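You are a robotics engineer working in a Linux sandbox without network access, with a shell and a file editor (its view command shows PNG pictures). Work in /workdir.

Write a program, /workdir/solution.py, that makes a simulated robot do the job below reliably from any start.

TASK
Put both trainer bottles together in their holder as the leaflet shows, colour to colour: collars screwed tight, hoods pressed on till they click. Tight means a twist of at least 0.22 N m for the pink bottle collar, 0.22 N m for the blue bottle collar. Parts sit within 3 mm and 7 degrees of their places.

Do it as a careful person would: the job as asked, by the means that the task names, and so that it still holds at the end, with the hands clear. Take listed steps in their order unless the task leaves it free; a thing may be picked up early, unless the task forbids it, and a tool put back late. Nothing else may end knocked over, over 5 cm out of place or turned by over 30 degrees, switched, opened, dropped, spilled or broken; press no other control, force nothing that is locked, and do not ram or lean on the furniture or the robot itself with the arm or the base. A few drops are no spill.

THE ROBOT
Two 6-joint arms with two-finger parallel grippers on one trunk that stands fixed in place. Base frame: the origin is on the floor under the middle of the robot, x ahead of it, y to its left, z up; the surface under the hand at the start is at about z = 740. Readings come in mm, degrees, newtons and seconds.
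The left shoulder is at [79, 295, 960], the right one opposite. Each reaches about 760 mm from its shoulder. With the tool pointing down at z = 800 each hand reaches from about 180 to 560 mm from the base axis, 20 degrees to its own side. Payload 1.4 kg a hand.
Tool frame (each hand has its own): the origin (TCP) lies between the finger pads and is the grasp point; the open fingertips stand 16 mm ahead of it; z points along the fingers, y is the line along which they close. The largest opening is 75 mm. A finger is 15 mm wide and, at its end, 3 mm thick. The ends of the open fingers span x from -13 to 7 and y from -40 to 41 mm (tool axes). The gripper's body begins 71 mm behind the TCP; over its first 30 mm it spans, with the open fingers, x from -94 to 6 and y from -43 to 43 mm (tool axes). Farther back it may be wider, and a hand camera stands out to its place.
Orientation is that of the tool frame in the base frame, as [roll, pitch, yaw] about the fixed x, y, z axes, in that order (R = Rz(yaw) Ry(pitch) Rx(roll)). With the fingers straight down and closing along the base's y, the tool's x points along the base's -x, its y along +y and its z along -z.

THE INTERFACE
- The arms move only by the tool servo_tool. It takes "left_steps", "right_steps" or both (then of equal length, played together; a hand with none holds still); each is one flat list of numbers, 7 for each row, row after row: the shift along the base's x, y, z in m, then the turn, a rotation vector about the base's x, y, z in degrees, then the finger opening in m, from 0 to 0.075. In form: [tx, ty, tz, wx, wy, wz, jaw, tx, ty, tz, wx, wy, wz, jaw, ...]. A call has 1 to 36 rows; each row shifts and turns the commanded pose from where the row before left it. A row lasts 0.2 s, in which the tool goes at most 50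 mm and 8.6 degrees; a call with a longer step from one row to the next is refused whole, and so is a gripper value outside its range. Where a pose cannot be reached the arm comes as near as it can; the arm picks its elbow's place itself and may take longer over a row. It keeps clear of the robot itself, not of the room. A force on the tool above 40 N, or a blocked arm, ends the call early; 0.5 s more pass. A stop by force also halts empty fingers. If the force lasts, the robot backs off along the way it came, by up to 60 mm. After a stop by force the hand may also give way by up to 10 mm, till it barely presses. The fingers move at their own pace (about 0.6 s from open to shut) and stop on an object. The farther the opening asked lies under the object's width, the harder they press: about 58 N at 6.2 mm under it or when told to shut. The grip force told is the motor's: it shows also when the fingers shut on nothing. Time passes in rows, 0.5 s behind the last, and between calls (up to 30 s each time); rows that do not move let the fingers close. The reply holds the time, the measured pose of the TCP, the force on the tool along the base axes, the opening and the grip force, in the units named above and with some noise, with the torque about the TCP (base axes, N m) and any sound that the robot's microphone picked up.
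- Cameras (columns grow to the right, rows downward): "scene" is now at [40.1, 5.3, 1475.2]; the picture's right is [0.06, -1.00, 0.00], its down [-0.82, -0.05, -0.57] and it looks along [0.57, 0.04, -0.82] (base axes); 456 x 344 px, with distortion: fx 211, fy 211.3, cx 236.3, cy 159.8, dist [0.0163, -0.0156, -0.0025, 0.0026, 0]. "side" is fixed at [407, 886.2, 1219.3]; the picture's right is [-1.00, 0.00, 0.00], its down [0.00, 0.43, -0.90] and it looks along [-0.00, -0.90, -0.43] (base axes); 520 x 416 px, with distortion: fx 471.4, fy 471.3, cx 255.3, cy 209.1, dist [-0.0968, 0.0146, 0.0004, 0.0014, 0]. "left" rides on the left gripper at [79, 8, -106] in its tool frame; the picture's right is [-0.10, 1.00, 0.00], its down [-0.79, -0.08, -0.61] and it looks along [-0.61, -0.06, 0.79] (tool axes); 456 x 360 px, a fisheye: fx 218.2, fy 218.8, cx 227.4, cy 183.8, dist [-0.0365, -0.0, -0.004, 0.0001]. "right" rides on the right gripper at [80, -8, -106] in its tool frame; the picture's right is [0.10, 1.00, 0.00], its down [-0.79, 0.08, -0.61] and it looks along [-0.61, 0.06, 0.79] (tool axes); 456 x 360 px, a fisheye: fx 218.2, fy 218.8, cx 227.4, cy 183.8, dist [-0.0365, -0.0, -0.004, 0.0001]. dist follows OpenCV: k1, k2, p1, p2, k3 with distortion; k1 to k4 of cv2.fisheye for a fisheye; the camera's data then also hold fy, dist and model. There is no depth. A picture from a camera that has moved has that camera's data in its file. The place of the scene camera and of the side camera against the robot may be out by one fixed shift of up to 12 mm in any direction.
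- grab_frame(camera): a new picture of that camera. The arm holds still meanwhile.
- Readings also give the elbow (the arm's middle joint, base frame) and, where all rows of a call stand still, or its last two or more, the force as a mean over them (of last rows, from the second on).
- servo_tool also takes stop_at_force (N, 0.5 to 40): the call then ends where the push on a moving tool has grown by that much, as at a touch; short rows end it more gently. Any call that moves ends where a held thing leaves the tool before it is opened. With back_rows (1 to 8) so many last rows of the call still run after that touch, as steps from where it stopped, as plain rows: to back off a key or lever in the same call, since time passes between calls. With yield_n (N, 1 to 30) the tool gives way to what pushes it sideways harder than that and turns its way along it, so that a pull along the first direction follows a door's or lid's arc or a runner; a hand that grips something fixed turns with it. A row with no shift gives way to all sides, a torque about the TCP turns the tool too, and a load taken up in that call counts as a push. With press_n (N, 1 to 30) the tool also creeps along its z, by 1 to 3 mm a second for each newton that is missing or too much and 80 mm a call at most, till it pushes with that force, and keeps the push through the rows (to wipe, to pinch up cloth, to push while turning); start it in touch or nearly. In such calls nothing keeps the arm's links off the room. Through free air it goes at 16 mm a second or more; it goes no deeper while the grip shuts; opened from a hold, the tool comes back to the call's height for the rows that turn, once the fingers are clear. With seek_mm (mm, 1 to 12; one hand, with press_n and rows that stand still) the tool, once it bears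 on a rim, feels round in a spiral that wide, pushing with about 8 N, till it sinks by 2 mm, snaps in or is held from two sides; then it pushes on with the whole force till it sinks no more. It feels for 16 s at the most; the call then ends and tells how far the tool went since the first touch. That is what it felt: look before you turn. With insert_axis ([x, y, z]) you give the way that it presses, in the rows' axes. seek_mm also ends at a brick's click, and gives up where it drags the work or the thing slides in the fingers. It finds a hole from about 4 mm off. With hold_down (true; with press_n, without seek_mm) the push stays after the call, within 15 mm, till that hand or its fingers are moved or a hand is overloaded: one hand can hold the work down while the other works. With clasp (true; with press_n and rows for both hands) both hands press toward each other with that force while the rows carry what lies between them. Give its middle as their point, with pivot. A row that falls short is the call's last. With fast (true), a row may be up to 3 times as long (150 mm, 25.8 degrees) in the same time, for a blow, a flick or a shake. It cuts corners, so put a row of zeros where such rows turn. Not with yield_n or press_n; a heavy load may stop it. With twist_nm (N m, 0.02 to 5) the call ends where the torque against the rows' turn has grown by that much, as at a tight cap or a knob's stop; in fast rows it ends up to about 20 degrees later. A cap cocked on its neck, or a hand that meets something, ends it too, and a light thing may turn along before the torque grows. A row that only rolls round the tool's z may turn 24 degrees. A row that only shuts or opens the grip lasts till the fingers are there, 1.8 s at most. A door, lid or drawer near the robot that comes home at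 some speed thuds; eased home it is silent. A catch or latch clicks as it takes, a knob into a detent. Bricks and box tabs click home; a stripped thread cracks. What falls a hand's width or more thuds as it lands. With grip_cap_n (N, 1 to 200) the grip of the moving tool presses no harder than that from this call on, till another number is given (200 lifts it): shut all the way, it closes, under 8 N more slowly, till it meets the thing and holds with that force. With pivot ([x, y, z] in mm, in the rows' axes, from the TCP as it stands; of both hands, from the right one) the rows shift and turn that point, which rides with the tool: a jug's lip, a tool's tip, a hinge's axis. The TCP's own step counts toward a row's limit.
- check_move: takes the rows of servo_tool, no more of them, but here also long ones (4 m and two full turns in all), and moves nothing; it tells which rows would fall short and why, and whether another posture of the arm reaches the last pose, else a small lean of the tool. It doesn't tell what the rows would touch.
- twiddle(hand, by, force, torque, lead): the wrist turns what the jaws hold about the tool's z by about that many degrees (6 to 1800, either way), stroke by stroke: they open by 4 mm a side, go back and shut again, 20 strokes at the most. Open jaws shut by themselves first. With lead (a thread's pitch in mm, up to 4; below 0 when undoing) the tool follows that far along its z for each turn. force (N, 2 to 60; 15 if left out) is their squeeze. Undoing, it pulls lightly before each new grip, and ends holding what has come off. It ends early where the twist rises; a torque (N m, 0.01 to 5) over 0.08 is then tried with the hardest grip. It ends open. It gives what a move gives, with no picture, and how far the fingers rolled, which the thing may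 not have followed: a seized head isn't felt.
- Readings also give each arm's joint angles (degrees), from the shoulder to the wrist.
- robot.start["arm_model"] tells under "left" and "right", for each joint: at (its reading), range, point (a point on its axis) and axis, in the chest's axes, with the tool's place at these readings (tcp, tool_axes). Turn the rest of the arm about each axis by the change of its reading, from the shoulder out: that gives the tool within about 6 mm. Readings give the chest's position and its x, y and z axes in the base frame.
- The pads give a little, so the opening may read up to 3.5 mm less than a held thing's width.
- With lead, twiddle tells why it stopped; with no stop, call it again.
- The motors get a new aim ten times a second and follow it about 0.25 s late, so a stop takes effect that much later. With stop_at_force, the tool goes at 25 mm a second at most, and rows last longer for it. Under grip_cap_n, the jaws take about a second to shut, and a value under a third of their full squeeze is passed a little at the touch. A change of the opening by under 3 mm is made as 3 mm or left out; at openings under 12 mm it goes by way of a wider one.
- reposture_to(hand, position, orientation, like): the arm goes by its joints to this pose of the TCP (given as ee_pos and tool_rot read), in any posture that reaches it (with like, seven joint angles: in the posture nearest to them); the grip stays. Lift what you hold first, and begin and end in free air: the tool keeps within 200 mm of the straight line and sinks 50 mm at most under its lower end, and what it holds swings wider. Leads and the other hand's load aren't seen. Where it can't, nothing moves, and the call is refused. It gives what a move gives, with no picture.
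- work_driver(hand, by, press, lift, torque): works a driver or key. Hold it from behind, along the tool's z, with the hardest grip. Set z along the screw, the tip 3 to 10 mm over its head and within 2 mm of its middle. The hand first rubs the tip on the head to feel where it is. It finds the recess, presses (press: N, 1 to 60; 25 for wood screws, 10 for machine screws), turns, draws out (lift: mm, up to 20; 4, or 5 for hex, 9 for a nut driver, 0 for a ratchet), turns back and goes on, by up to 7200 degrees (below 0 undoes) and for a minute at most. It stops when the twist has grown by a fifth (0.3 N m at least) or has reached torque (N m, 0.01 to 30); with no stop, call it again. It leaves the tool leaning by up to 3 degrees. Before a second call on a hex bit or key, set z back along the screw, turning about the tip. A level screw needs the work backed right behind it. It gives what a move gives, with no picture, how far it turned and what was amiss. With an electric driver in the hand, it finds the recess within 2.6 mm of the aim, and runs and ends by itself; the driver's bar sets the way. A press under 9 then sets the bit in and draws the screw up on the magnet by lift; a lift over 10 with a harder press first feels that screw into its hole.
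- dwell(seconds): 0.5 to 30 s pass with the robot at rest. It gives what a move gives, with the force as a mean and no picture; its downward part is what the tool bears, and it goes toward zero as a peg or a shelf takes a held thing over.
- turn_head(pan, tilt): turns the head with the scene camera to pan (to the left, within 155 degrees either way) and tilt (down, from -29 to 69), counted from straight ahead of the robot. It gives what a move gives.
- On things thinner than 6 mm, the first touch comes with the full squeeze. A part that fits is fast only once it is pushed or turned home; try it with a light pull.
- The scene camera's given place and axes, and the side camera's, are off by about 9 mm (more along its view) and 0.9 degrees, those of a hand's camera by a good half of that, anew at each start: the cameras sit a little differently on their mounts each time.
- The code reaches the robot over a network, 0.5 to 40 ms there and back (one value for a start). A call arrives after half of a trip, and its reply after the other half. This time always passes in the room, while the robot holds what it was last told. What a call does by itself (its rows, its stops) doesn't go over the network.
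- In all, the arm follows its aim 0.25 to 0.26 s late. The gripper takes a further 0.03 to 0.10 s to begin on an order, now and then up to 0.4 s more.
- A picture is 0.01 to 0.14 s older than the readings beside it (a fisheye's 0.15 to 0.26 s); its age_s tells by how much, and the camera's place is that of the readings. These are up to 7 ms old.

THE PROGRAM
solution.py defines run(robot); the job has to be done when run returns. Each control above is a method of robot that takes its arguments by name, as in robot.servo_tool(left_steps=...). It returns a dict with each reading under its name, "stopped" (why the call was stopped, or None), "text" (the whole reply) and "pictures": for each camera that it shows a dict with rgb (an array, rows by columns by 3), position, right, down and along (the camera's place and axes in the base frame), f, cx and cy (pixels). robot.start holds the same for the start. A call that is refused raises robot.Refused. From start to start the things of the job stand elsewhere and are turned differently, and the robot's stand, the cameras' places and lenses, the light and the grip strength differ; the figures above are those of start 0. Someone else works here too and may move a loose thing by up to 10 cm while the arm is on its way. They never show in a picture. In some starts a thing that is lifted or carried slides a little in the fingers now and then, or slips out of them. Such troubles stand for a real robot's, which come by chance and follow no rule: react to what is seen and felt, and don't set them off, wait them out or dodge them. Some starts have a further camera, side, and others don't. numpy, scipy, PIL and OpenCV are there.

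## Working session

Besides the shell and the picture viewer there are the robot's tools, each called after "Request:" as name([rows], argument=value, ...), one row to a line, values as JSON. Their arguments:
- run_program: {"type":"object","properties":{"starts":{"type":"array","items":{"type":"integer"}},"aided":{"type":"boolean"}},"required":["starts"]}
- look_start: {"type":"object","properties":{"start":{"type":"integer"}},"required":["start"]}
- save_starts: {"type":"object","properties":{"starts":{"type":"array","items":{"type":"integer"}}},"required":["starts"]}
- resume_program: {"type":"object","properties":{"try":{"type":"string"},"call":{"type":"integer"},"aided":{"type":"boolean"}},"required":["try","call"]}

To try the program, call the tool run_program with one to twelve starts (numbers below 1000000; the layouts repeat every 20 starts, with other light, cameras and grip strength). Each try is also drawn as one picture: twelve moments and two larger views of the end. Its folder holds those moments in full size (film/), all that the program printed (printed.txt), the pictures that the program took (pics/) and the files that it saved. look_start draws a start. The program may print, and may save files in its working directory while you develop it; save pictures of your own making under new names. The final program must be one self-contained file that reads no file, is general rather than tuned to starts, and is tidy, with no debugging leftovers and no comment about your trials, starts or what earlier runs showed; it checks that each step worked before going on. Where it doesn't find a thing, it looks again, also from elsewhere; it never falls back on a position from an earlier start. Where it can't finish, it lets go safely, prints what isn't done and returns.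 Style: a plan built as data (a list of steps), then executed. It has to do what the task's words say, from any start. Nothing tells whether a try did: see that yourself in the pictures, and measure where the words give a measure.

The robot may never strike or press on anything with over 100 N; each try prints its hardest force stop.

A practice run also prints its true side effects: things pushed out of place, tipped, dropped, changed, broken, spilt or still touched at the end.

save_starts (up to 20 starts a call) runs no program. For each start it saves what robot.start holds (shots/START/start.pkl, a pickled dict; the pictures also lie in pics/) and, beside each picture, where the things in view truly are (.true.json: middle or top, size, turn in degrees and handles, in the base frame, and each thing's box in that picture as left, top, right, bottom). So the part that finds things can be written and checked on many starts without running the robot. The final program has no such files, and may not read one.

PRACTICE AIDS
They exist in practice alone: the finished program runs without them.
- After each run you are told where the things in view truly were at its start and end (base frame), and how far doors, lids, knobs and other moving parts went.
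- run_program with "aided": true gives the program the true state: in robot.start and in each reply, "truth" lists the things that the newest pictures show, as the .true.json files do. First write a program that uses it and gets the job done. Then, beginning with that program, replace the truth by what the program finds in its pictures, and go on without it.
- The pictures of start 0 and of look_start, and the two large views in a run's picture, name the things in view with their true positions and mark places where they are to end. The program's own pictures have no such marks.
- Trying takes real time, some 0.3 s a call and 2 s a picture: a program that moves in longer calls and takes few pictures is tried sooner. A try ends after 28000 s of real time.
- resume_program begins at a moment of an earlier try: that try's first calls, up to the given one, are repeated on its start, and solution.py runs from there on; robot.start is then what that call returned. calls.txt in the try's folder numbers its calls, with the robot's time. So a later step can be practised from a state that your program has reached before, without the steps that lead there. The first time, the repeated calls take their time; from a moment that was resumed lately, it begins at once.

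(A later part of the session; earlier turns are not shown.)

```bash
cd /workdir; cat src/f_rig.py
```

```text
# ---------------------------------------------------------------- moving and looking

SURVEY = [(330, 330, 960, 0, 5), (300, 430, 955, -35, 25), (440, 400, 950, -75, 5),
          (420, 230, 955, -45, 35), (400, 135, 950, -10, 15), (330, 190, 960, 45, 20)]
SEARCH_SHIFTS = [(10., 0., 10.), (70., 20., 15.), (-30., 50., 10.)]
ROW_SHIFT, ROW_TURN, ROW_ELBOW, CALL_ROWS = 45., np.radians(8.), np.radians(4.), 36
MOST_LAG = np.repeat([np.radians(2.5), 5.], 3)


def between(a, b, count):
    """So many poses in even steps from a to b, without a."""
    gap = a.gap(b)
    return [a.nudged(gap * (k + 1) / count) for k in range(count)]


class Rig:
    """The robot with what it knows: sends rows to the arms and feeds their pictures to the world."""

    def __init__(self, robot):
        self.robot, self.world = robot, World(robot.start)
        self.arms = self.world.arms
        self.aim = {hand: read_pose(robot.start, hand) for hand in SIDE}
        self.jaw = dict.fromkeys(SIDE, OPEN)
        self.reading, self.way_out, self.taken_from, self.heard = {}, {}, {}, ""
        self.tried = {part: [] for part in self.world.parts.values()}
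        self.shifts = itertools.cycle(np.array(SEARCH_SHIFTS))
        self.note(robot.start)

    def note(self, reply):
        self.reading = {**self.reading, **reply}
        self.heard += str(reply.get("heard") or "")
        for hand, arm in self.arms.items():
            arm.q, arm.jaw = read_joints(self.reading, hand), self.reading[hand + "_gripper_width"]
            exact = inverse(hand, read_pose(self.reading, hand))
            if exact is not None and abs(exact - arm.q).max() < .003:
                arm.q = exact

    def send(self, paths, rest=1, **options):
        """Plays each hand's poses (as the motors read them), then rests some rows; tells why it stopped, if it did."""
        lines = {hand: [self.aim[hand]] for hand in paths}
        for hand, line in lines.items():
            for pose in paths[hand]:
                gap = line[-1].gap(pose)
                line += between(line[-1], pose, int(max(norm(gap[3:]) / ROW_SHIFT, norm(gap[:3]) / ROW_TURN)) + 1)
        count = max(len(line) for line in lines.values()) - 1 + rest
        for first in range(0, count, CALL_ROWS):
            last = min(count, first + CALL_ROWS)
            stretches = {hand: (line + line[-1:] * count)[first:last + 1] for hand, line in lines.items()}
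            reply = self.robot.servo_tool(**{hand + "_steps": self.rows(hand, stretches[hand]) for hand in paths},
                                          **options)
            self.note(reply)
            for hand, stretch in stretches.items():
                self.aim[hand] = self.reached(hand, stretch) if reply["stopped"] else stretch[-1]
            if reply["stopped"]:
                return reply["stopped"]
            if "out of reach" in reply["text"] and [hand for hand in paths if self.astray(hand, reply["text"])]:
                return "out of reach"
        return None

    def rows(self, hand, poses):
        steps = [a.gap(b) for a, b in zip(poses, poses[1:])]
        return np.round([[*step[3:] / 1000, *np.degrees(step[:3]), self.jaw[hand] / 1000] for step in steps],
                        7).ravel().tolist()

    def reached(self, hand, poses):
        """A stop leaves the command on the rows' line, as far along as the tool got."""
        here = read_pose(self.reading, hand)
        return min(poses[:1] + [p for a, b in zip(poses, poses[1:]) for p in between(a, b, 8)], key=here.apart)

    def astray(self, hand, text=""):
        """Tells whether a free hand is farther from its aim than it can lag; if so, the aim is taken from the hand.

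        Where the text says that only its turn fell short, the robot has given up that turn and kept the position.
        """
        here, aim = read_pose(self.reading, hand), self.aim[hand]
        if f"{hand} hand out of reach" in text and "short by 0.0 mm" in text and norm(here.p - aim.p) < 25:
            self.aim[hand] = Pose(here.R, aim.p)
            return False
        lost = here.apart(aim) > 13 and not (text and self.reading[hand + "_contact_force"][2] > 8)
        if lost:
            self.aim[hand] = here
        return lost

    def sweep(self, hand, way):
        """Poses for the rows along a way of postures, gentle at both ends."""
        fine = np.concatenate([np.linspace(a, b, 16, endpoint=False) for a, b in zip(way, way[1:])] + [way[-1:]])
        poses = [forward(hand, q)[0] for q in fine]
        gaps = np.array([a.gap(b) for a, b in zip(poses, poses[1:])])
        effort = np.max([norm(gaps[:, 3:]) / 40, norm(gaps[:, :3]) / np.radians(7.3),
                         abs(np.diff(fine, axis=0)).max(1) / np.radians(7)], 0)
        along = np.r_[0, np.cumsum(effort + 1e-9)]
        shares = np.r_[.45, np.ones(int(along[-1])), .6, .25].cumsum()
        marks = shares / shares[-1] * along[-1]
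        return [forward(hand, np.array([np.interp(m, along, joint) for joint in fine.T]))[0] for m in marks]

    def postures(self, hand, pose):
        q = self.arms[hand].joints_for(pose)
        if joint_room(q) < -4:
            raise Stuck(f"out of the {hand} arm's reach")
        return q

    def withdraw(self, hand):
        """Takes a hand that is close to its work back the way it came."""
        if hand in self.way_out:
            self.glide(hand, self.way_out.pop(hand), pace=15)

    def travel(self, hand, goal):
        """Takes the arm to a posture by a free way, if need be after clearing the other arm away."""
        self.withdraw(hand)
        jaw, other = max(self.arms[hand].jaw, self.jaw[hand]), OTHER[hand]
        try:
            space = Space(self.world, hand, jaw)
            if space.clearance(goal) < min(5, Space(self.world, hand, jaw, others=[]).clearance(goal)):
                raise Stuck("the other arm is in the way")
            way = space.route(goal)
        except Stuck:
            self.withdraw(other)
            self.follow(other, Space(self.world, other, OPEN).route(rest_posture(other)))
            way = Space(self.world, hand, jaw).route(goal)
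        if norm(goal - way[0]) > .02:
            self.follow(hand, way)

    def follow(self, hand, way):
        stopped = self.send({hand: self.sweep(hand, way)})
        self.astray(hand)
        if stopped or norm(read_pose(self.reading, hand).p - forward(hand, way[-1])[0].p) > 25:
            raise Stuck(f"the {hand} arm did not get through: {stopped}")

    def lag(self, hand):
        """By how much the command has to lie beyond the tool, as far as that will last."""
        return .85 * np.clip(read_pose(self.reading, hand).gap(self.aim[hand]), -MOST_LAG, MOST_LAG)

    def glide(self, hand, *goals, pace=20., **options):
        """Moves the tool straight through true poses, pace mm a row, allowing for the arm's present lag."""
        line, lag, q = [self.aim[hand]], self.lag(hand), self.arms[hand].q
        for goal in goals:
            q, last = self.postures(hand, goal), q
            target = forward(hand, q)[0].nudged(lag)
            rows = max(norm(target.p - line[-1].p) / pace, abs(q[2] - last[2]) / ROW_ELBOW)
            line += between(line[-1], target, int(rows) + 1)
        return self.send({hand: line[1:]}, **options)

    def sink(self, hand, goal):
        """Lowers the tool to a pose in short stages, till it is there or has twice been held up."""
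        arm, stalls = self.arms[hand], 0
        while stalls < 2 and (above := arm.tool().p[2] - goal.p[2]) > 1.5:
            stage = [goal.moved(UP * height) for height in (above, max(above - 9, 0))]
            self.glide(hand, *stage, pace=3, stop_at_force=6)
            stalls += arm.tool().p[2] - goal.p[2] > above - 2.5

    def bear(self, hand, stretches, push, **options):
        """Moves a hand that grips its work through stretches of true poses, one a row, and pushes down (N, at most).

        After each stretch it corrects the push by what it feels, and yields why it was stopped, if it was.
        """
        arm, lag, more = self.arms[hand], self.lag(hand), 0.
        for stretch in stretches:
            commands = [arm.pushing(self.postures(hand, pose), push, more) for pose in stretch]
            yield self.send({hand: [forward(hand, q)[0].nudged(lag) for q in commands]}, **options)
            more = np.clip(more + .6 * (push - self.reading[hand + "_contact_force"][2]), -5, EXTRA_PUSH)

    def relax(self, hand):
        """Takes the strain out of an arm, so that it doesn't spring when the fingers open."""
        for _ in range(3):
            here = read_pose(self.reading, hand)
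            strain = here.apart(self.aim[hand])
            self.send({hand: between(self.aim[hand], here, 2)})
            if strain < 25:
                break

    def fingers(self, hand, jaw, force=None):
        self.jaw[hand] = jaw
        if self.send({hand: []}, rest=3, **({"grip_cap_n": force} if force else {})):
            self.send({hand: []}, rest=3)

    def shoot(self, hand):
        arm = self.arms[hand]
        return Shot(arm, self.robot.grab_frame(camera=hand)["pictures"][hand]["rgb"], arm.q, arm.jaw)

    def look(self, hand):
        return self.world.observe(self.shoot(hand))

    def tour(self, shift):
        """Pictures of the table from several sides, each hand over its own half."""
        shots = []
        for x, y, z, yaw, tilt in SURVEY:
            goals = {}
            for hand, side in SIDE.items():
                loaded = bool(load_balls(self.world, self.arms[hand]))
                place = (np.array([x, y, z + 100 * loaded]) + shift) * [1, side, 1]
                goal = inverse(hand, Pose(pointing(side * yaw, tilt), place))
                goals[hand] = goal if joint_room(goal) > 0 else self.arms[hand].q
            for hand in goals if self.world.known() and not shots else ():
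                self.travel(hand, goals[hand])
            self.send({hand: self.sweep(hand, [self.arms[hand].q, goal]) for hand, goal in goals.items()})
            shots += [self.shoot(hand) for hand in SIDE]
        return shots

    def survey(self):
        """Looks the table over, calibrates the arms and finds the parts."""
        world, shots = self.world, self.tour(np.zeros(3))
        world.calibrate(shots)
        world.find(shots, list(world.parts.values()), standing, 8)
        for shot in shots:
            world.observe(shot)
        for kind in ("straw", "teat"):
            world.sort_by_colour(kind)
        world.note_fixtures()

    def search(self):
        """Looks the table over again, each time from other places."""
        self.world.recheck(self.tour(next(self.shifts)))
```

```bash
cd /workdir; cat src/g_skills.py
```

```text
# ---------------------------------------------------------------- the job

IN_GRIP = np.r_[np.radians([1., 2., 1.5]), 1.3, .6, 1.3]
PITCH, RESISTANCE, TWIST = 3., .19, .38
TWIST_GRIP, PUSH_GRIP, HOLDS = 60, 36, (16, 21, 26, 32, 40)
PUSH_STEP, MOST_PUSH = 4., 33.
MISSES = [(0, 0, 0), (0, 0, 0), (1.2, 0, 0), (-.6, 1, 0), (-.6, -1, 0), (0, 0, 0)]


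class Worker(Rig):
    """The steps of the job and the moves that they are made of."""

    def watch(self, hands, *parts):
        """The best support for one of the parts in the hands' pictures; full if they can't show any."""
        return max((seen[part] for seen in map(self.look, hands) for part in parts if part in seen), default=1.)

    def offset(self, part):
        return part.pose.p - self.world.seat(part).p

    def squeezing(self, hand, width):
        return abs(self.arms[hand].jaw - width) < 5 and self.reading[hand + "_grip_force"] > 2

    def post(self, way, part):
        """Sets the other hand where its camera sees the seat and it is out of the way."""
        world, how, seat = self.world, HANDLING[part.kind], self.world.seat(part).p
        tools = [way.tool(seat + UP * rise) for rise in np.linspace(0, how.clear + 20, 6)]
        tools += [way.tool(seat + UP * rise, turned) for turned in range(way.stroke, 0, -20) for rise in (0, 40)]
        visits = [self.postures(way.hand, tool) for tool in tools] + [self.arms[way.hand].q]
        stack, hand = [world.parts[part.colour, "well"], *world.stack(part.colour)], OTHER[way.hand]
        post = plan_view(world, hand, seat + UP * how.rim, heading(way.tool(seat, way.stroke / 2)), visits, stack)
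        self.withdraw(hand)
        self.jaw[hand] = OPEN
        self.travel(hand, rest_posture(hand) if post is None else post)

    def still_there(self, hand, part):
        """Tells whether the hand's camera shows a standing part (or its stack) at its place, or a little beside it."""
        if part.fitted:
            return self.watch([hand], *self.world.stack(part.colour)) > SURE
        self.world.loosen([part], spread(1, 2, 2, 1))
        return (self.watch([hand], part) > SEEN
                or self.world.refit([self.shoot(hand)], part, [levelled(part.pose)], spread(1, 8, 6, 2), SEEN))

    def approach(self, hand, part, grip, way_in):
        """Brings the tool to a pose in a part's frame by sight, along the way in, or round the part if it is at it."""
        arm, stops = self.arms[hand], 0

        def goal(share):
            return (levelled(part.pose) @ grip).moved(share * way_in)

        start, end = (wrap(heading(tool) - bearing(hand, part.pose.p), 360) for tool in (arm.tool(), goal(0)))
        angles = np.radians(np.linspace(start - end, 0, int(abs(end - start) / 7.7) + 2))
        swing = [goal(0).turned(rz(angle), part.pose.p).moved(3 * UP) for angle in angles]
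        if hand in self.way_out and arm.tool().apart(swing[0]) < 12:
            self.glide(hand, *swing, pace=ROW_SHIFT)
        else:
            self.travel(hand, self.postures(hand, goal(1)))
            if not self.still_there(hand, part):
                raise Stuck(f"the {part} is not where it was")
            self.way_out[hand] = goal(1)
            self.glide(hand, goal(.5))
            if not self.still_there(hand, part):
                raise Stuck(f"the {part} is not where it was")
            stops += bool(self.glide(hand, goal(0), pace=10, stop_at_force=10))
        self.way_out[hand] = goal(1)
        self.look(hand)
        for _ in range(3):
            if stops < 2 and norm(arm.tool().p - goal(0).p) > 1.5:
                stops += bool(self.glide(hand, goal(0), stop_at_force=10))
        if norm(arm.tool().p - goal(0).p) > 6:
            raise Stuck(f"the {hand} hand does not get to the {part}")

    def shut(self, hand, part, force):
        """Shuts the fingers on a part, higher up if they meet something wider."""
        width = HANDLING[part.kind].width
        for _ in range(3):
            if part.kind in SOFT:
                self.fingers(hand, width + 5, 200)
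                self.fingers(hand, width - 3)
            else:
                self.fingers(hand, 0, force)
            if self.squeezing(hand, width):
                return
            wider = self.arms[hand].jaw > width
            self.fingers(hand, opening(part))
            if not wider:
                break
            self.glide(hand, self.arms[hand].tool().moved(2 * UP))
        raise Stuck(f"the fingers did not get the {part}")

    def grasp(self, hand, part, grip, rise, force):
        """Gets a part between the fingers; from then on it goes with the hand."""
        arm = self.arms[hand]
        self.jaw[hand] = opening(part)
        self.approach(hand, part, grip, rise * UP)
        self.shut(hand, part, force)
        place = arm.tool().inverse() @ part.pose
        place.p -= (place.apply(UP * HANDLING[part.kind].grasp)[1]) * np.array([0, 1, 0])
        self.world.put(part, place, IN_GRIP, arm)

    def release(self, part, pose, deviations):
        hand = part.arm.hand
        self.fingers(hand, opening(part))
        self.world.put(part, pose, deviations)
        self.way_out[hand] = self.arms[hand].tool().moved(UP * (part.shape.top - HANDLING[part.kind].grasp + 30))

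    def holding(self, part):
        """Tells by the fingers and by sight whether a part is still in the hand, and how it sits there."""
        hand, how = part.arm.hand, HANDLING[part.kind]
        if not self.squeezing(hand, how.width):
            return False
        self.world.loosen([part], IN_GRIP)
        if self.watch([hand], part) > SURE:
            return True
        tool = part.arm.tool()
        guesses = [part.pose.turned(expm(tool.R[:, 1] * np.radians(swing)), tool.apply(PINCH)).moved(-slid * UP)
                   for swing in (0, -12, 12, -25, 25) for slid in (0, 5, 10)]
        shots = [self.shoot(either) for either in SIDE]
        return (self.world.refit(shots, part, guesses, spread(5, 5, 4, 4), SURE)
                or self.world.refit(shots, part, guesses[:1], spread(3, 3, 2, 2), SEEN))

    def check_hold(self, part):
        if not self.holding(part):
            raise Stuck(f"the {part} has left the hand")

    def hand_pose(self, part, height):
        """The tool pose that holds the part upright at a height over its seat."""
        seat, pose = self.world.seat(part), part.pose
        yaw = pose.yaw + (wrap(seat.yaw - pose.yaw, np.pi) if part.kind == "ring" else 0)
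        return Pose(rz(yaw), seat.p + UP * height) @ part.place.inverse()

    def bring(self, part, height):
        """Moves a held part to a height over its seat and looks at it from both hands."""
        hand = part.arm.hand
        self.glide(hand, self.hand_pose(part, height), pace=10)
        if self.watch([hand, OTHER[hand]], part) < SURE:
            self.check_hold(part)

    def line_up(self, part, height, tolerance):
        for _ in range(3):
            self.bring(part, height)
            if norm(self.offset(part)[:2]) < tolerance and self.offset(part)[2] > height - 3 and part.pose.lean < 2:
                break

    def take(self, part):
        hand, tilt, grip = plan_take(self.world, part, self.tried[part])
        self.withdraw(hand)
        self.grasp(hand, part, grip, lift_of(self.world, part), HANDLING[part.kind].force)
        self.tried[part].append((hand, tilt))
        self.withdraw(hand)
        self.check_hold(part)

    def carry(self, part):
        """Takes a held part to above its seat and makes sure that the seat is there."""
        world, hand = self.world, part.arm.hand
        way = plan_put(world, hand, part, part.place.inverse())
        if way.merit == -np.inf:
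            self.put_back(part)
            raise Stuck(f"no way to the seat of the {part} with this grip")
        self.post(way, part)
        world.unsettle()
        host = [world.parts[part.colour, "well"], *world.stack(part.colour)][-1]
        seen = [self.look(OTHER[hand])]
        self.travel(hand, self.postures(hand, way.tool(world.seat(part).p + UP * (HANDLING[part.kind].clear + 20))))
        self.check_hold(part)
        seen.append(self.look(hand))
        if max((s[host] for s in seen if host in s), default=1) < SEEN:
            raise Stuck(f"the {host} is not where it was")
        return way

    def put_on(self, part):
        """Lines a held part up over its seat and lowers it; where it catches, it is lifted and aimed anew."""
        how, hand = HANDLING[part.kind], part.arm.hand
        self.way_out[hand] = self.hand_pose(part, how.clear + 20)
        if how.clear > how.mouth + 10:
            self.line_up(part, how.clear + 5, 3)
        self.bring(part, how.mouth + 12)
        for miss in MISSES:
            self.line_up(part, how.mouth + 4, 1.4)
            self.sink(hand, self.hand_pose(part, how.drop).moved(miss))
            self.world.loosen([part], IN_GRIP)
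            self.world.unsettle()
            self.watch(SIDE, part)
            if self.offset(part)[2] < how.rest:
                return
        raise Stuck(f"the {part} does not go on")

    def put_back(self, part):
        """Sets a held part down where it was taken from, or else where it is."""
        arm, rise = part.arm, HANDLING[part.kind].lift + 10
        goal = self.taken_from[part] @ part.place.inverse()
        try:
            self.travel(arm.hand, self.postures(arm.hand, goal.moved(UP * rise)))
        except Stuck:
            goal = arm.tool().moved(UP * (self.taken_from[part].p - part.pose.p))
        with suppress(Stuck):
            self.sink(arm.hand, goal)
        self.release(part, part.pose, spread(3, 3, 2, 2))

    def fit(self, part):
        """Step: puts a part on its seat; a collar is started on its thread and a hood is pressed till it clicks."""
        if not part.arm:
            self.taken_from[part] = levelled(part.pose)
            self.take(part)
        way = self.carry(part)
        self.heard = ""
        self.put_on(part)
        if part.kind == "hood":
            self.press(part)
        part.fitted, hand, seat = True, way.hand, self.world.seat(part).p
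        if part.kind == "collar":
            return self.twist(part, way.stroke, START_PUSH)
        self.release(part, Pose(part.pose.R, np.r_[part.pose.p[:2], seat[2]]), spread(3, 3, 1.5, 2))
        self.withdraw(hand)
        support, offset = self.watch(SIDE, part), self.offset(part)
        if part.kind != "hood" and (support < SEEN or norm(offset[:2]) > 2.6 or offset[2] > 3.5 or part.pose.lean > 6):
            part.fitted = False
            raise Stuck(f"the {part} does not sit right")

    def press(self, hood):
        """Pushes a held hood down till it clicks. The soft wrist would slide it aside, which each step makes up for."""
        arm, hand = hood.arm, hood.arm.hand
        self.fingers(hand, 0, PUSH_GRIP)
        q = self.postures(hand, self.hand_pose(hood, self.offset(hood)[2]))
        unseen = arm.give() * arm.torques(q)
        step = forward(hand, q)[0].gap(forward(hand, arm.pushing(q, PUSH_STEP))[0])
        for _ in range(14):
            push = self.reading[hand + "_contact_force"][2]
            if "snap" in self.heard or push > MOST_PUSH or self.offset(hood)[2] < -6:
                break
            aside = read_pose(self.reading, hand).gap(forward(hand, q - push * unseen)[0]) * [1, 1, 1, 1, 1, 0]
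            self.send({hand: between(self.aim[hand], self.aim[hand].nudged(step + .8 * aside), 2)}, rest=2)
        self.relax(hand)
        self.world.unsettle()
        if "snap" not in self.heard:
            raise Stuck(f"the {hood} has not clicked")

    def spiral(self, collar, degrees, pace):
        """The tool's poses for turning a held collar clockwise down its thread."""
        height, axis = self.offset(collar)[2], self.world.seat(collar).p
        start, angles = self.hand_pose(collar, height), np.linspace(0, degrees, int(degrees / pace) + 2)
        return [start.turned(rz(-np.radians(a)), axis).moved(-UP * np.clip(height, 0, PITCH * a / 360)) for a in angles]

    def let_collar_go(self, collar):
        pose = upright(self.world.seat(collar).p + UP * max(self.offset(collar)[2], 0))
        self.relax(collar.arm.hand)
        self.release(collar, pose, spread(.5, 1, .5, 1.2))
        self.world.unsettle(2)

    def twist(self, collar, degrees, push):
        """Turns a held collar and lets it go; the push keeps the bottle from turning while the thread runs freely."""
        path = self.spiral(collar, degrees, 7.7)
        stretches = [path[:2]] + [path[k:k + 7] for k in range(2, len(path), 7)]
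        for stopped in self.bear(collar.arm.hand, stretches, push, twist_nm=.3):
            if stopped:
                break
        self.let_collar_go(collar)

    def grasp_collar(self, collar, way, turned=0.):
        grip = levelled(collar.pose).inverse() @ way.tool(collar.pose.p, turned)
        self.grasp(way.hand, collar, grip, 45, TWIST_GRIP)

    def handles(self, colour, hand):
        """The direction of a ring's handles in degrees, by sight; if they hardly show, a hand looks from elsewhere."""
        world, ring = self.world, self.world.parts[colour, "ring"]
        for attempt, least in enumerate((SURE, SURE, SEEN)):
            if attempt:
                seat, stack = world.seat(ring).p, [world.parts[colour, "well"], *world.stack(colour)]
                sight = np.degrees(azimuth(seat - self.arms[hand].camera().p))
                post = plan_view(world, hand, seat - 20 * UP, sight, None, stack)
                self.travel(hand, rest_posture(hand) if post is None else post)
            shots = [self.shoot(either) for either in SIDE]
            for shot in shots:
                world.observe(shot, [part for part in world.known() if part is not ring])
            guesses = [upright(world.seat(ring).p, degrees) for degrees in range(0, 180, 6)]
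            if world.refit(shots, ring, guesses, spread(1, 6, 1.5, 1.5), least):
                for shot in shots:
                    world.observe(shot, [ring])
                return np.degrees(ring.pose.yaw)
        raise Stuck(f"the handles of the {ring} don't show")

    def screw_down(self, collar):
        """Step: screws a collar down till the bottle turns along with it."""
        way = plan_strokes(self.world, collar)
        self.post(way, collar)
        before = self.handles(collar.colour, way.hand)
        for _ in range(int(1400 / way.stroke)):
            self.grasp_collar(collar, way)
            self.twist(collar, way.stroke, SCREW_PUSH)
            after = self.handles(collar.colour, way.hand)
            if (before - after + 15) % 180 - 15 > .7 * way.stroke and self.offset(collar)[2] < 2:
                return
            before = after
        if self.offset(collar)[2] > 2:
            raise Stuck(f"the {collar} does not go down its thread")

    def turn_bottle(self, collar, direction, tolerance):
        """Turns a bottle by its collar, always the tightening way, till the handles point in a direction (degrees)."""
        way = plan_strokes(self.world, collar)
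        for stroke in range(12):
            error = (self.handles(collar.colour, way.hand) - direction + tolerance) % 180 - tolerance
            if error < tolerance:
                return
            if not stroke:
                self.post(way, collar)
            turn = min(error, way.stroke)
            self.grasp_collar(collar, way, (way.stroke - turn) / 2)
            self.twist(collar, turn, 2)
        raise Stuck(f"the {collar.colour} bottle does not turn as it should")

    def torque(self, hand, axis):
        """The twist on a hand about an upright line, N m."""
        lever = (self.arms[hand].tool().p - axis) / 1000
        return self.reading[hand + "_wrist_torque"][2] + np.cross(lever, self.reading[hand + "_contact_force"])[2]

    def tighten(self, collar):
        """Step: one hand holds the bottle while the other one tightens its collar."""
        world, bottle = self.world, self.world.parts[collar.colour, "bottle"]
        hold, way = plan_tightening(world, collar)
        self.turn_bottle(collar, hold.spin, 10)
        for hand in SIDE:
            self.withdraw(hand)
            self.jaw[hand] = opening(collar)
        self.travel(way.hand, self.postures(way.hand, way.tool(collar.pose.p + 45 * UP)))
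        tool = hold.tool(bottle.pose.p)
        grip = levelled(bottle.pose).inverse() @ tool
        bound = 0
        for _ in range(8 + 120 // way.stroke):
            self.approach(hold.hand, bottle, grip, -SIDE_APPROACH * tool.R[:, 2])
            self.grasp_collar(collar, way)
            tight, binds = self.wring(collar, way, WRING_PUSH + 3 * min(bound, 1))
            self.fingers(hold.hand, opening(bottle))
            self.let_collar_go(collar)
            bound += binds
            if tight and (not binds or bound > 2):
                self.withdraw(way.hand)
                return self.withdraw(hold.hand)
        raise Stuck(f"the {collar} does not get tight")

    def wring(self, collar, way, push):
        """Bears down on a held collar, takes the bottle with the other hand and turns by one stroke at most.

        The thread runs freely only under a firm push and a light hold, so the hold grows only when the bottle slips.
        Tells whether the full twist is felt, and whether the thread binds: a collar that is home turns back easily.
        """
        holder, axis = OTHER[way.hand], self.world.seat(collar).p
        start, angle = self.hand_pose(collar, self.offset(collar)[2]), 0.
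        steps = self.bear(way.hand, iter(lambda: [start.turned(rz(-np.radians(angle)), axis)], None), push, rest=3)

        def turn(*shifts):
            """Turns by each of so many degrees; the twist that the two hands then feel."""
            nonlocal angle
            for shift in shifts:
                angle += shift
                next(steps)
            return (self.torque(way.hand, axis) - self.torque(holder, axis)) / 2

        turn(0, 0)
        self.shut(holder, self.world.parts[collar.colour, "bottle"], HOLDS[0])
        self.world.unsettle()
        while turn(3) < RESISTANCE:
            if angle > way.stroke:
                return False, False
        binds = turn(-3.5, -3.5) < -RESISTANCE or turn(-3) < -RESISTANCE
        holds, twist, end = iter(HOLDS[1:]), turn(3), angle + 15
        while twist < TWIST and angle < end:
            before, twist = twist, turn(1 if twist > RESISTANCE else 2)
            if before > RESISTANCE and twist < min(before + .04, TWIST):
                self.fingers(holder, 0, next(holds, HOLDS[-1]))
        return twist >= TWIST, binds

    def align(self, ring):
        """Step: turns a bottle till its handles lie along the holder."""
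        collar = self.world.parts[ring.colour, "collar"]
        self.turn_bottle(collar, np.degrees(self.world.seat(ring).yaw), 2.5)

    def check(self, hood):
        """Step: makes sure that a finished bottle still wears its hood and has its handles along the holder."""
        collar = self.world.parts[hood.colour, "collar"]
        self.post(plan_strokes(self.world, collar), collar)
        self.world.unsettle()
        if self.watch(SIDE, hood) < SEEN:
            raise Stuck(f"the {hood} is not on its bottle")
        self.turn_bottle(collar, np.degrees(self.world.seat(hood).yaw), 4)

    def recover(self):
        """After a mishap: keeps what is safely in a hand, lets go of the rest, and looks where things are."""
        for part in self.world.known():
            if part.arm and part.fitted:
                self.let_collar_go(part)
            elif part.arm and not self.squeezing(part.arm.hand, HANDLING[part.kind].width):
                self.fingers(part.arm.hand, OPEN)
                part.place = part.arm = None
        for hand, arm in self.arms.items():
            if not load_balls(self.world, arm) and self.jaw[hand] == 0 and arm.jaw > 5:
                self.fingers(hand, min(OPEN, arm.jaw + 15))
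        for hand in SIDE:
            self.withdraw(hand)
        self.search()

    def finish(self):
        """Sets down whatever is still in a hand and takes both hands clear."""
        for part in self.world.known():
            if part.arm:
                self.put_back(part)
        for hand in SIDE:
            self.withdraw(hand)
        for hand in SIDE:
            self.travel(hand, rest_posture(hand))


PLAN = ([("fit", colour, kind) for kind in ("bottle", "ring", "straw", "teat") for colour in COLOURS]
        + [(action, colour, kind) for colour in COLOURS
           for action, kind in (("fit", "collar"), ("screw_down", "collar"), ("tighten", "collar"), ("align", "ring"))]
        + [(action, colour, "hood") for action in ("fit", "check") for colour in COLOURS])
TRIES = 5


def execute(worker, plan, done):
    """Works through the plan. A step that fails is tried again, and so is one whose part has come off."""
    parts, failures = worker.world.parts, dict.fromkeys(plan, 0)
    while len(done) < len(plan) and max(failures.values()) < TRIES:
        step = action, colour, kind = next(step for step in plan if step not in done)
        try:
            if failures[step]:
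                worker.recover()
                done -= {other for other in done if not parts[other[1:]].fitted}
                if step != next(other for other in plan if other not in done):
                    continue
            for part in (parts[colour, kind], parts["pink", "well"], parts["blue", "well"]):
                if part.place is None:
                    raise Stuck(f"the {part} has not been found")
            getattr(worker, action)(parts[colour, kind])
            done.add(step)
        except Exception as trouble:
            failures[step] += 1
            print(f"{action} {colour} {kind}: {trouble}")


def run(robot):
    worker, done = Worker(robot), set()
    for phase in (worker.survey, lambda: execute(worker, PLAN, done), worker.finish):
        try:
            phase()
        except Exception as trouble:
            print(f"Held up: {trouble}")
    left = [" ".join(step).replace("_", " ") for step in PLAN if step not in done]
    print("Not done: " + ", ".join(left) if left else "Both bottles are put together.")
```

```bash
cd /workdir; cat src/a_geometry.py src/b_arm.py
```

```text
"""Puts two trainer bottles together in their holder.

The hand cameras find the parts by their outlines, and the same measurements calibrate the arms.
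Each step of PLAN is planned round the things on the table, steered by sight and checked.
Lengths are in mm and angles in radians, unless a name or a docstring says degrees.
"""
import itertools
from contextlib import suppress
from dataclasses import dataclass

import cv2
import numpy as np
from scipy.spatial.distance import cdist
from scipy.spatial.transform import Rotation

cv2.setNumThreads(1)

# ---------------------------------------------------------------- geometry and kinematics

UP = np.array([0., 0., 1.])
TABLE = 740.
SIDE = {"left": 1, "right": -1}
OTHER = {"left": "right", "right": "left"}
JOINT_LOW = np.radians([-148, -88, 25, -88, -88, -118])
JOINT_HIGH = np.radians([148, 118, 175, 88, 88, 118])
WRIST_TO_TCP = np.array([44, 0, 166.3])
UPPER_ARM, FOREARM, WRIST = 264., np.array([-60., 0., 245.]), 74.
OPEN = 75.


def rx(a):
    c, s = np.cos(a), np.sin(a)
    return np.array([[1, 0, 0], [0, c, -s], [0, s, c]])


def ry(a):
    c, s = np.cos(a), np.sin(a)
    return np.array([[c, 0, s], [0, 1, 0], [-s, 0, c]])


def rz(a):
    c, s = np.cos(a), np.sin(a)
    return np.array([[c, -s, 0], [s, c, 0], [0, 0, 1]])


def expm(v):
    return cv2.Rodrigues(np.asarray(v, float))[0]


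def logm(R):
    return Rotation.from_matrix(R).as_rotvec()


def skew(v):
    return np.array([[0, -v[2], v[1]], [v[2], 0, -v[0]], [-v[1], v[0], 0]])


def norm(v):
    return np.linalg.norm(v, axis=-1)


def unit(v):
    return v / (norm(v)[..., None] + 1e-12)


def wrap(a, period=2 * np.pi):
    return (a + period / 2) % period - period / 2


def azimuth(v):
    return np.arctan2(v[1], v[0])


def turns(axes, points):
    """Twists (columns, about the origin) of turns about the axes through the points."""
    return np.r_[axes.T, np.cross(points, axes).T]


def shifts(axes):
    return np.r_[0 * axes.T, axes.T]


def about(point):
    """Takes a twist about the origin to the turn and the shift of a point."""
    A = np.eye(6)
    A[3:, :3] = -skew(point)
    return A


@dataclass
class Pose:
    R: np.ndarray
    p: np.ndarray

    def __matmul__(self, other):
        return Pose(self.R @ other.R, self.p + self.R @ other.p)

    def inverse(self):
        return Pose(self.R.T, -self.R.T @ self.p)

    def apply(self, X):
        return X @ self.R.T + self.p

    def local(self, X):
        return (X - self.p) @ self.R

    def moved(self, shift):
        return Pose(self.R, self.p + shift)

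    def turned(self, R, centre):
        return Pose(R @ self.R, centre + R @ (self.p - centre))

    def nudged(self, step):
        return Pose(expm(step[:3]) @ self.R, self.p + step[3:])

    def gap(self, goal):
        """The step that nudges this pose to the goal."""
        return np.r_[logm(goal.R @ self.R.T), goal.p - self.p]

    def apart(self, other):
        """How far two poses differ, a turn counting as the way of a point 80 mm out."""
        return norm(self.gap(other) * np.repeat([80, 1], 3))

    @property
    def yaw(self):
        return azimuth(self.R[:, 0])

    @property
    def lean(self):
        """Degrees between the z axis and the vertical."""
        return np.degrees(np.arccos(np.clip(self.R[2, 2], -1, 1)))


def pointing(yaw, tilt):
    """Tool axes with the fingers tilted from straight down toward a heading, both in degrees."""
    return rz(np.radians(yaw)) @ ry(np.radians(180 - tilt))


def shoulder(hand):
    return np.array([60., 300. * SIDE[hand], 960.])


def forward(hand, q):
    """The tool's pose, and a point and the direction of each joint's axis."""
    R = rz(q[0])
    points, axes = [shoulder(hand), shoulder(hand) + 20 * R[:, 0]], [UP] + [R[:, 1]] * 3
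    for angle, link in zip(q[1:4], (UPPER_ARM * UP, FOREARM, WRIST * UP)):
        R = R @ ry(angle)
        points.append(points[-1] + R @ link)
    R1 = R @ rx(q[4]) @ rz(q[5])
    return (Pose(R1, points[-1] + R1 @ WRIST_TO_TCP), np.array(points + points[-1:]),
            np.array(axes + [R[:, 0], R1[:, 2]]))


def inverse(hand, pose):
    """Joint angles for a tool pose, or None where it is out of reach."""
    w = pose.p - pose.R @ WRIST_TO_TCP - shoulder(hand)
    heading = azimuth(w)
    L = rz(-heading) @ pose.R
    pitch = np.arctan2(L[0, 2], L[2, 2]) % (2 * np.pi)
    swing = -np.arcsin(np.clip(L[1, 2], -1, 1))
    M = rx(-swing) @ ry(-pitch) @ L
    out = np.hypot(w[0], w[1]) - 20 - WRIST * np.sin(pitch)
    up = w[2] - WRIST * np.cos(pitch)
    fore = norm(FOREARM)
    c = (out ** 2 + up ** 2 - UPPER_ARM ** 2 - fore ** 2) / (2 * UPPER_ARM * fore)
    if abs(c) > 1:
        return None
    bend = np.arccos(c)
    lift = np.arctan2(out, up) - np.arctan2(fore * np.sin(bend), UPPER_ARM + fore * c)
    elbow = bend + np.arctan2(-FOREARM[0], FOREARM[2])
    return np.array([heading, lift, elbow, pitch - lift - elbow, swing, np.arctan2(M[1, 0], M[0, 0])])


def joint_room(q):
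    """Degrees left to the nearest joint limit."""
    return -99. if q is None else np.degrees(min((q - JOINT_LOW).min(), (JOINT_HIGH - q).min()))


def read_pose(reading, hand):
    R = Rotation.from_euler("xyz", reading[hand + "_tool_rot"], degrees=True).as_matrix()
    return Pose(R, np.array(reading[hand + "_ee_pos"], float))


def read_joints(reading, hand):
    s, a = SIDE[hand], reading[hand + "_joint angles"]
    return np.radians([-s * a[0], a[1], a[3], a[4], -s * (a[5] - 90), -s * a[6]])


# ---------------------------------------------------------------- the arms and their cameras

FINGER_FRONT, FINGER_TIP = 7.1, 15.5
FINGER_THICKNESS = ([-72, -62, -50, -35, -20, -12, -4, 5, 15], [28, 27.5, 23.35, 17.18, 10.86, 7.49, 5.86, 4.3, 2.5])
FINGER_BACK = ([-72, -45, -35, -25, -15, -5, 5, 15], [-80, -48.12, -40.49, -33.64, -27.12, -20.77, -13.78, -4.33])
PINCH = np.array([1.5, 0., 10.5])
LINK_WEIGHTS = np.array([14.4, 9.6, 4.6, 3.9, 6.9])
COMPLIANCE = 1 / np.array([600., 600., 350., 22., 22., 22.])


class Lens:
    """A fisheye lens."""

    def __init__(self, picture):
        self.f = np.array([picture["f"], picture["fy"]])
        self.centre = np.array([picture["cx"], picture["cy"]])
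        self.k = np.array(picture["dist"], float)
        self.size = picture["rgb"].shape[:2]
        v, u = np.indices(self.size)
        self.lit = ((np.hypot(u - self.centre[0], v - self.centre[1]) < self.f[0])
                    & (u > 3) & (v > 3) & (u < self.size[1] - 4) & (v < self.size[0] - 4))

    def stretch(self, angle):
        a, k = np.minimum(angle * angle, 2.2), self.k
        return 1 + a * (k[0] + a * (k[1] + a * (k[2] + a * k[3])))

    def project(self, X):
        r = np.hypot(X[..., 0], X[..., 1]) + 1e-9
        angle = np.arctan2(r, X[..., 2])
        return X[..., :2] * (angle * self.stretch(angle) / r)[..., None] * self.f + self.centre

    def rays(self, pixels):
        m = (pixels - self.centre) / self.f
        angle = r = norm(m)[..., None] + 1e-12
        for _ in range(8):
            angle = r / self.stretch(angle)
        return np.concatenate([m * np.sin(angle) / r, np.cos(angle)], -1)


def sample(image, pixels, how=cv2.INTER_LINEAR):
    pixels = pixels.astype(np.float32)
    return cv2.remap(image, pixels[..., 0], pixels[..., 1], how, borderMode=cv2.BORDER_REPLICATE)


def peaks(score, strength):
    """For each row the column of the best score, and the fraction of a column to the strength's crest."""
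    k = score[:, 1:-1].argmax(1) + 1
    a, b, c = (strength[np.arange(len(k)), k + d] for d in (-1, 0, 1))
    return k, np.clip(.5 * (a - c) / np.minimum(a - 2 * b + c, -1e-3), -1, 1)


class Arm:
    """Tells where the tool and its camera truly are at given joint readings.

    The errors x are: joint offsets, sag under gravity, shift and tilt of the arm's foot,
    turn and shift of the camera on its mount, and a small rest that changes with the posture.
    """
    OFFSET, SAG, FOOT, TILT, MOUNT, REST = (slice(0, 6), slice(6, 10), slice(10, 13), slice(13, 15),
                                            slice(15, 21), slice(21, 27))
    SIZE = 27
    MEAN = np.r_[np.zeros(6), np.radians([.05, .05, .42, .42]), np.zeros(17)]
    SPREAD = np.r_[np.radians([1.5, 1.5, 1.5, 3, 3, 3, .04, .08, .15, .3]), 10, 7, 6,
                   np.radians([.7, .7, .45, .45, .45]), 6, 6, 6, np.radians([.12] * 3), .6, .6, .6]

    def __init__(self, hand, start):
        picture = start["pictures"][hand]
        u, _, v = np.linalg.svd(np.array([picture["right"], picture["down"], picture["along"]], float).T)
        self.hand, self.lens, self.x = hand, Lens(picture), self.MEAN.copy()
        self.nominal_mount = read_pose(start, hand).inverse() @ Pose(u @ v, np.array(picture["position"], float))
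        self.q, self.jaw = read_joints(start, hand), start[hand + "_gripper_width"]
        self.white_balance = np.ones(3, np.float32)

    def fit_white_balance(self, shots):
        pixels = np.concatenate([shot.rgb[::3, ::3].reshape(-1, 3) for shot in shots])
        pixels = pixels[pixels.max(1) < 250]
        white = pixels[pixels.min(1) >= np.percentile(pixels.min(1), 92)].mean(0)
        self.white_balance = (white.mean() / white).astype(np.float32)

    def gravity(self, q):
        """Torques (N m) of the arm's weight on the four joints that sag."""
        tool, points, axes = forward(self.hand, q)
        centres = np.r_[(points[1:4] + points[2:5]) / 2, [points[4], points[4] + 80 * tool.R[:, 2]]]
        arms = np.array([LINK_WEIGHTS[j - 1:] @ (centres[j - 1:] - points[j]) for j in range(1, 5)]) / 1000
        return arms[:, 0] * axes[1:5, 1] - arms[:, 1] * axes[1:5, 0]

    def torques(self, q):
        """N m on the joints for each newton that pushes the fingers upward."""
        tool, points, axes = forward(self.hand, q)
        return np.cross(axes, tool.apply(PINCH) - points)[:, 2] / 1000

    def give(self):
        """How far the joints give to a torque without their readings showing it."""
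        return np.r_[0, self.x[self.SAG], 0]

    def pushing(self, q, push, more=0.):
        """The posture to command so that the tool, held up at q, pushes down with so many N."""
        return q - ((push + more) * COMPLIANCE + push * self.give()) * self.torques(q)

    def bend(self, q):
        return self.x[self.OFFSET] + self.give() * np.r_[0, self.gravity(q), 0]

    def foot(self):
        level = Pose(np.eye(3), self.x[self.FOOT])
        return level.turned(expm(np.r_[self.x[self.TILT], 0]), shoulder(self.hand))

    def tool(self, q=None):
        q = self.q if q is None else q
        return (self.foot() @ forward(self.hand, q + self.bend(q))[0]).nudged(self.x[self.REST])

    def mount(self):
        return self.nominal_mount.nudged(self.x[self.MOUNT])

    def camera(self, q=None):
        return self.tool(q) @ self.mount()

    def joints_for(self, pose):
        """The joint readings at which the tool truly has this pose, or None."""
        true = inverse(self.hand, self.foot().inverse() @ pose.nudged(-self.x[self.REST]))
        return None if true is None else true - self.bend(true - self.x[self.OFFSET])

    def twists(self, q=None):
        """How the tool and the camera move with each of the errors."""
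        q = self.q if q is None else q
        tool, points, axes = forward(self.hand, q + self.bend(q))
        J = np.zeros((6, self.SIZE))
        J[:, self.OFFSET] = turns(axes, points + self.x[self.FOOT])
        J[:, self.SAG] = J[:, 1:5] * self.gravity(q)
        J[:, self.FOOT] = shifts(np.eye(3))
        J[:, self.TILT] = turns(np.eye(3)[:2], shoulder(self.hand))
        tool = self.tool(q)
        J[:, self.REST] = np.c_[turns(np.eye(3), tool.p), shifts(np.eye(3))]
        K = J.copy()
        K[:, self.MOUNT] = np.c_[turns(tool.R.T, tool.apply(self.mount().p)), shifts(tool.R.T)]
        return J, K

    def finger_edges(self, jaw, mount):
        """Pixels on the fingers' outline in the hand's own camera, and their outward normals."""
        zo, zi = np.linspace(13, -48, 40), np.linspace(13, -40, 24)
        pixels, normals = [], []
        for side in (1, -1):
            outer = np.c_[FINGER_FRONT + 0 * zo, side * (jaw / 2 + np.interp(zo, *FINGER_THICKNESS)), zo]
            inner = np.c_[np.interp(zi, *FINGER_BACK), side * jaw / 2 + 0 * zi, zi]
            tip = np.array([[FINGER_FRONT, side * (jaw / 2 + 1.25), FINGER_TIP]] * 4)
            outer, inner, tip = (self.lens.project(mount.local(X)) for X in (outer, inner, tip))
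            for line, outward in ((outer, side), (inner, -side)):
                n = np.gradient(line, axis=0)[:, ::-1] * [1, -1]
                pixels.append(line)
                normals.append(n * np.sign(n[:, :1]) * outward)
            pixels.append(tip)
            normals.append(tip - (outer[3] + inner[2]) / 2)
        return np.concatenate(pixels), unit(np.concatenate(normals))

    def fit_mount(self, shots):
        """Places the camera on the hand by the outline of the dark fingers; returns the fit's information."""
        prior = np.diag(self.SPREAD[self.MOUNT] ** -2.)
        greys = [shot.rgb.mean(2, dtype=np.float32) for shot in shots]
        for reach in (26, 22, 18, 12, 8, 5, 3, 2, 2, 2):
            H, b, mount = prior.copy(), -prior @ self.x[self.MOUNT], self.mount()
            for grey, shot in zip(greys, shots):
                U, n = self.finger_edges(shot.jaw, mount)
                t = np.arange(-reach - 3, reach + 3.01, .5)
                I = sample(grey, U[:, None] + n[:, None] * t[:, None], cv2.INTER_CUBIC)
                rise = I[:, 7:-5] - I[:, 5:-7]
                score = rise * (I[:, 2:-10] < np.median(grey[270:290, 200:250]) + 45)
                k, fraction = peaks(score, rise)
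                off = t[6:-6][k] + .5 * fraction
                w = np.clip((score[np.arange(len(k)), k] - 8) / 30, 0, 1) / (1 + (4 * off / reach) ** 2)
                J = np.array([((self.finger_edges(shot.jaw, mount.nudged(e * 1e-4))[0] - U) * n).sum(1) / 1e-4
                              for e in np.eye(6)])
                H += 4 * (J * w) @ J.T / len(shots)
                b += 4 * J @ (w * off) / len(shots)
            self.x[self.MOUNT] += np.linalg.solve(H, b)
        return H

    def gripper_mask(self, jaw, grow):
        """The pixels of the hand's own camera that its gripper covers."""
        mask, z = np.zeros(self.lens.size, np.uint8), np.linspace(16, -72, 23)
        y = np.linspace(-70, 70, 15)
        palm = self.lens.project(self.mount().local(np.c_[FINGER_FRONT + 0 * y, y, -58 + 0 * y]))
        polygons = [np.r_[palm, [[palm[-1, 0], len(mask)], [palm[0, 0], len(mask)]]]]
        for side in (1, -1):
            outer = np.c_[FINGER_FRONT + 0 * z, side * (jaw / 2 + np.interp(z, *FINGER_THICKNESS)), z]
            for x in (np.interp(z, *FINGER_BACK), FINGER_FRONT + 0 * z):
                inner = np.c_[x, side * jaw / 2 + 0 * z, z]
                polygons.append(self.lens.project(self.mount().local(np.r_[outer, inner[::-1]])))
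        for polygon in polygons:
            cv2.fillPoly(mask, [np.round(polygon).astype(np.int32)], 1)
        return cv2.dilate(mask, np.ones((2 * grow + 1,) * 2, np.uint8)) > 0


@dataclass
class Shot:
    """A picture of a hand's camera, with the arm's joints and the opening of its fingers."""
    arm: Arm
    rgb: np.ndarray
    q: np.ndarray
    jaw: float


def matched_rays(shots):
    """Features that two shots share: the shots' numbers and the rays in their cameras."""
    rays, codes, pairs = [], [], []
    for shot in shots:
        free = shot.arm.lens.lit & ~shot.arm.gripper_mask(shot.jaw, 6)
        grey = cv2.cvtColor(shot.rgb, cv2.COLOR_RGB2GRAY)
        keys, code = cv2.SIFT_create(contrastThreshold=.015).detectAndCompute(grey, free.astype(np.uint8))
        small = np.array([key.size < 10 for key in keys])
        rays.append(shot.arm.lens.rays(np.array([key.pt for key in keys])[small] - .25))
        codes.append(np.sqrt(code[small] / code[small].sum(1, keepdims=True)))
    for i, j in itertools.combinations(range(len(shots)), 2):
        alike = codes[i] @ codes[j].T
        best, two = alike.argmax(1), 1 - np.partition(alike, -2, axis=1)[:, -2:]
        sure = (alike.argmax(0)[best] == np.arange(len(best))) & (two[:, 1] < .6 * two[:, 0])
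        if sure.sum() > 12:
            pairs.append((np.full(sure.sum(), i), np.full(sure.sum(), j), rays[i][sure], rays[j][best[sure]]))
    return [np.concatenate(column) for column in zip(*pairs)]


def calibrate(arms, shots):
    """Fits the arms' errors so that the rays of shared features meet; returns their covariance."""
    n, size = len(shots), len(arms) * Arm.SIZE
    prior = np.diag(np.r_[np.tile(Arm.SPREAD, len(arms)), np.tile(Arm.SPREAD[Arm.REST], n)] ** -2.)
    for k, arm in enumerate(arms):
        own = slice(k * Arm.SIZE + Arm.MOUNT.start, k * Arm.SIZE + Arm.MOUNT.stop)
        prior[own, own] = arm.fit_mount([shot for shot in shots if shot.arm is arm])
        arm.fit_white_balance([shot for shot in shots if shot.arm is arm])
    I, J, rays_i, rays_j = matched_rays(shots)
    change, rows = np.zeros(size + 6 * n), np.arange(len(I))
    for scale in (15, 10, 8, 5, 4, 3, 2, 2, 1.5, 1, 1, .7, .7, .6, .6, .6):
        G, cameras = np.zeros((n, 6, len(change))), []
        for i, shot in enumerate(shots):
            k, rest = arms.index(shot.arm) * Arm.SIZE, slice(size + 6 * i, size + 6 * i + 6)
            cameras.append((shot.arm.tool(shot.q).nudged(change[rest])) @ shot.arm.mount())
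            moves = about(cameras[-1].p) @ shot.arm.twists(shot.q)[1]
            G[i, :, k:k + Arm.REST.start], G[i, :, rest] = moves[:, :Arm.REST.start], moves[:, Arm.REST]
        R, C = np.array([c.R for c in cameras]), np.array([c.p for c in cameras])
        a, b, t = np.einsum("nij,nj->ni", R[I], rays_i), np.einsum("nij,nj->ni", R[J], rays_j), C[I] - C[J]
        ta, tb, tt = ((t * v).sum(1, keepdims=True) for v in (a, b, t))
        span = np.sqrt(2 * tt - ta ** 2 - tb ** 2) + 1e-6
        miss = (t * np.cross(a, b)).sum(1, keepdims=True) / span
        f = miss / span
        along = np.cross(a, b) - f * (2 * t - ta * a - tb * b)
        M = np.zeros((len(I), n, 6))
        M[rows, I] = np.c_[np.cross(a, np.cross(b, t)) + f * ta * np.cross(a, t), along] / span
        M[rows, J] = np.c_[np.cross(b, np.cross(t, a)) + f * tb * np.cross(b, t), -along] / span
        focal, G = arms[0].lens.f[0], G.reshape(6 * n, -1)
        M, miss = focal * M.reshape(len(I), -1), focal * miss[:, 0]
        w = ((tt > 25 ** 2) & (span ** 2 > .1 * tt))[:, 0] / (1 + (miss / scale) ** 2) ** (1 + .5 * (scale < 2))
        w /= (2 * scale) ** 2
        H = G.T @ ((M.T * w) @ M) @ G + prior
        step = -np.linalg.solve(H, G.T @ (M.T @ (w * miss)) + prior @ change)
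        change += step
        for k, arm in enumerate(arms):
            arm.x += step[k * Arm.SIZE:(k + 1) * Arm.SIZE]
    return np.linalg.inv(H)[:size, :size]
```

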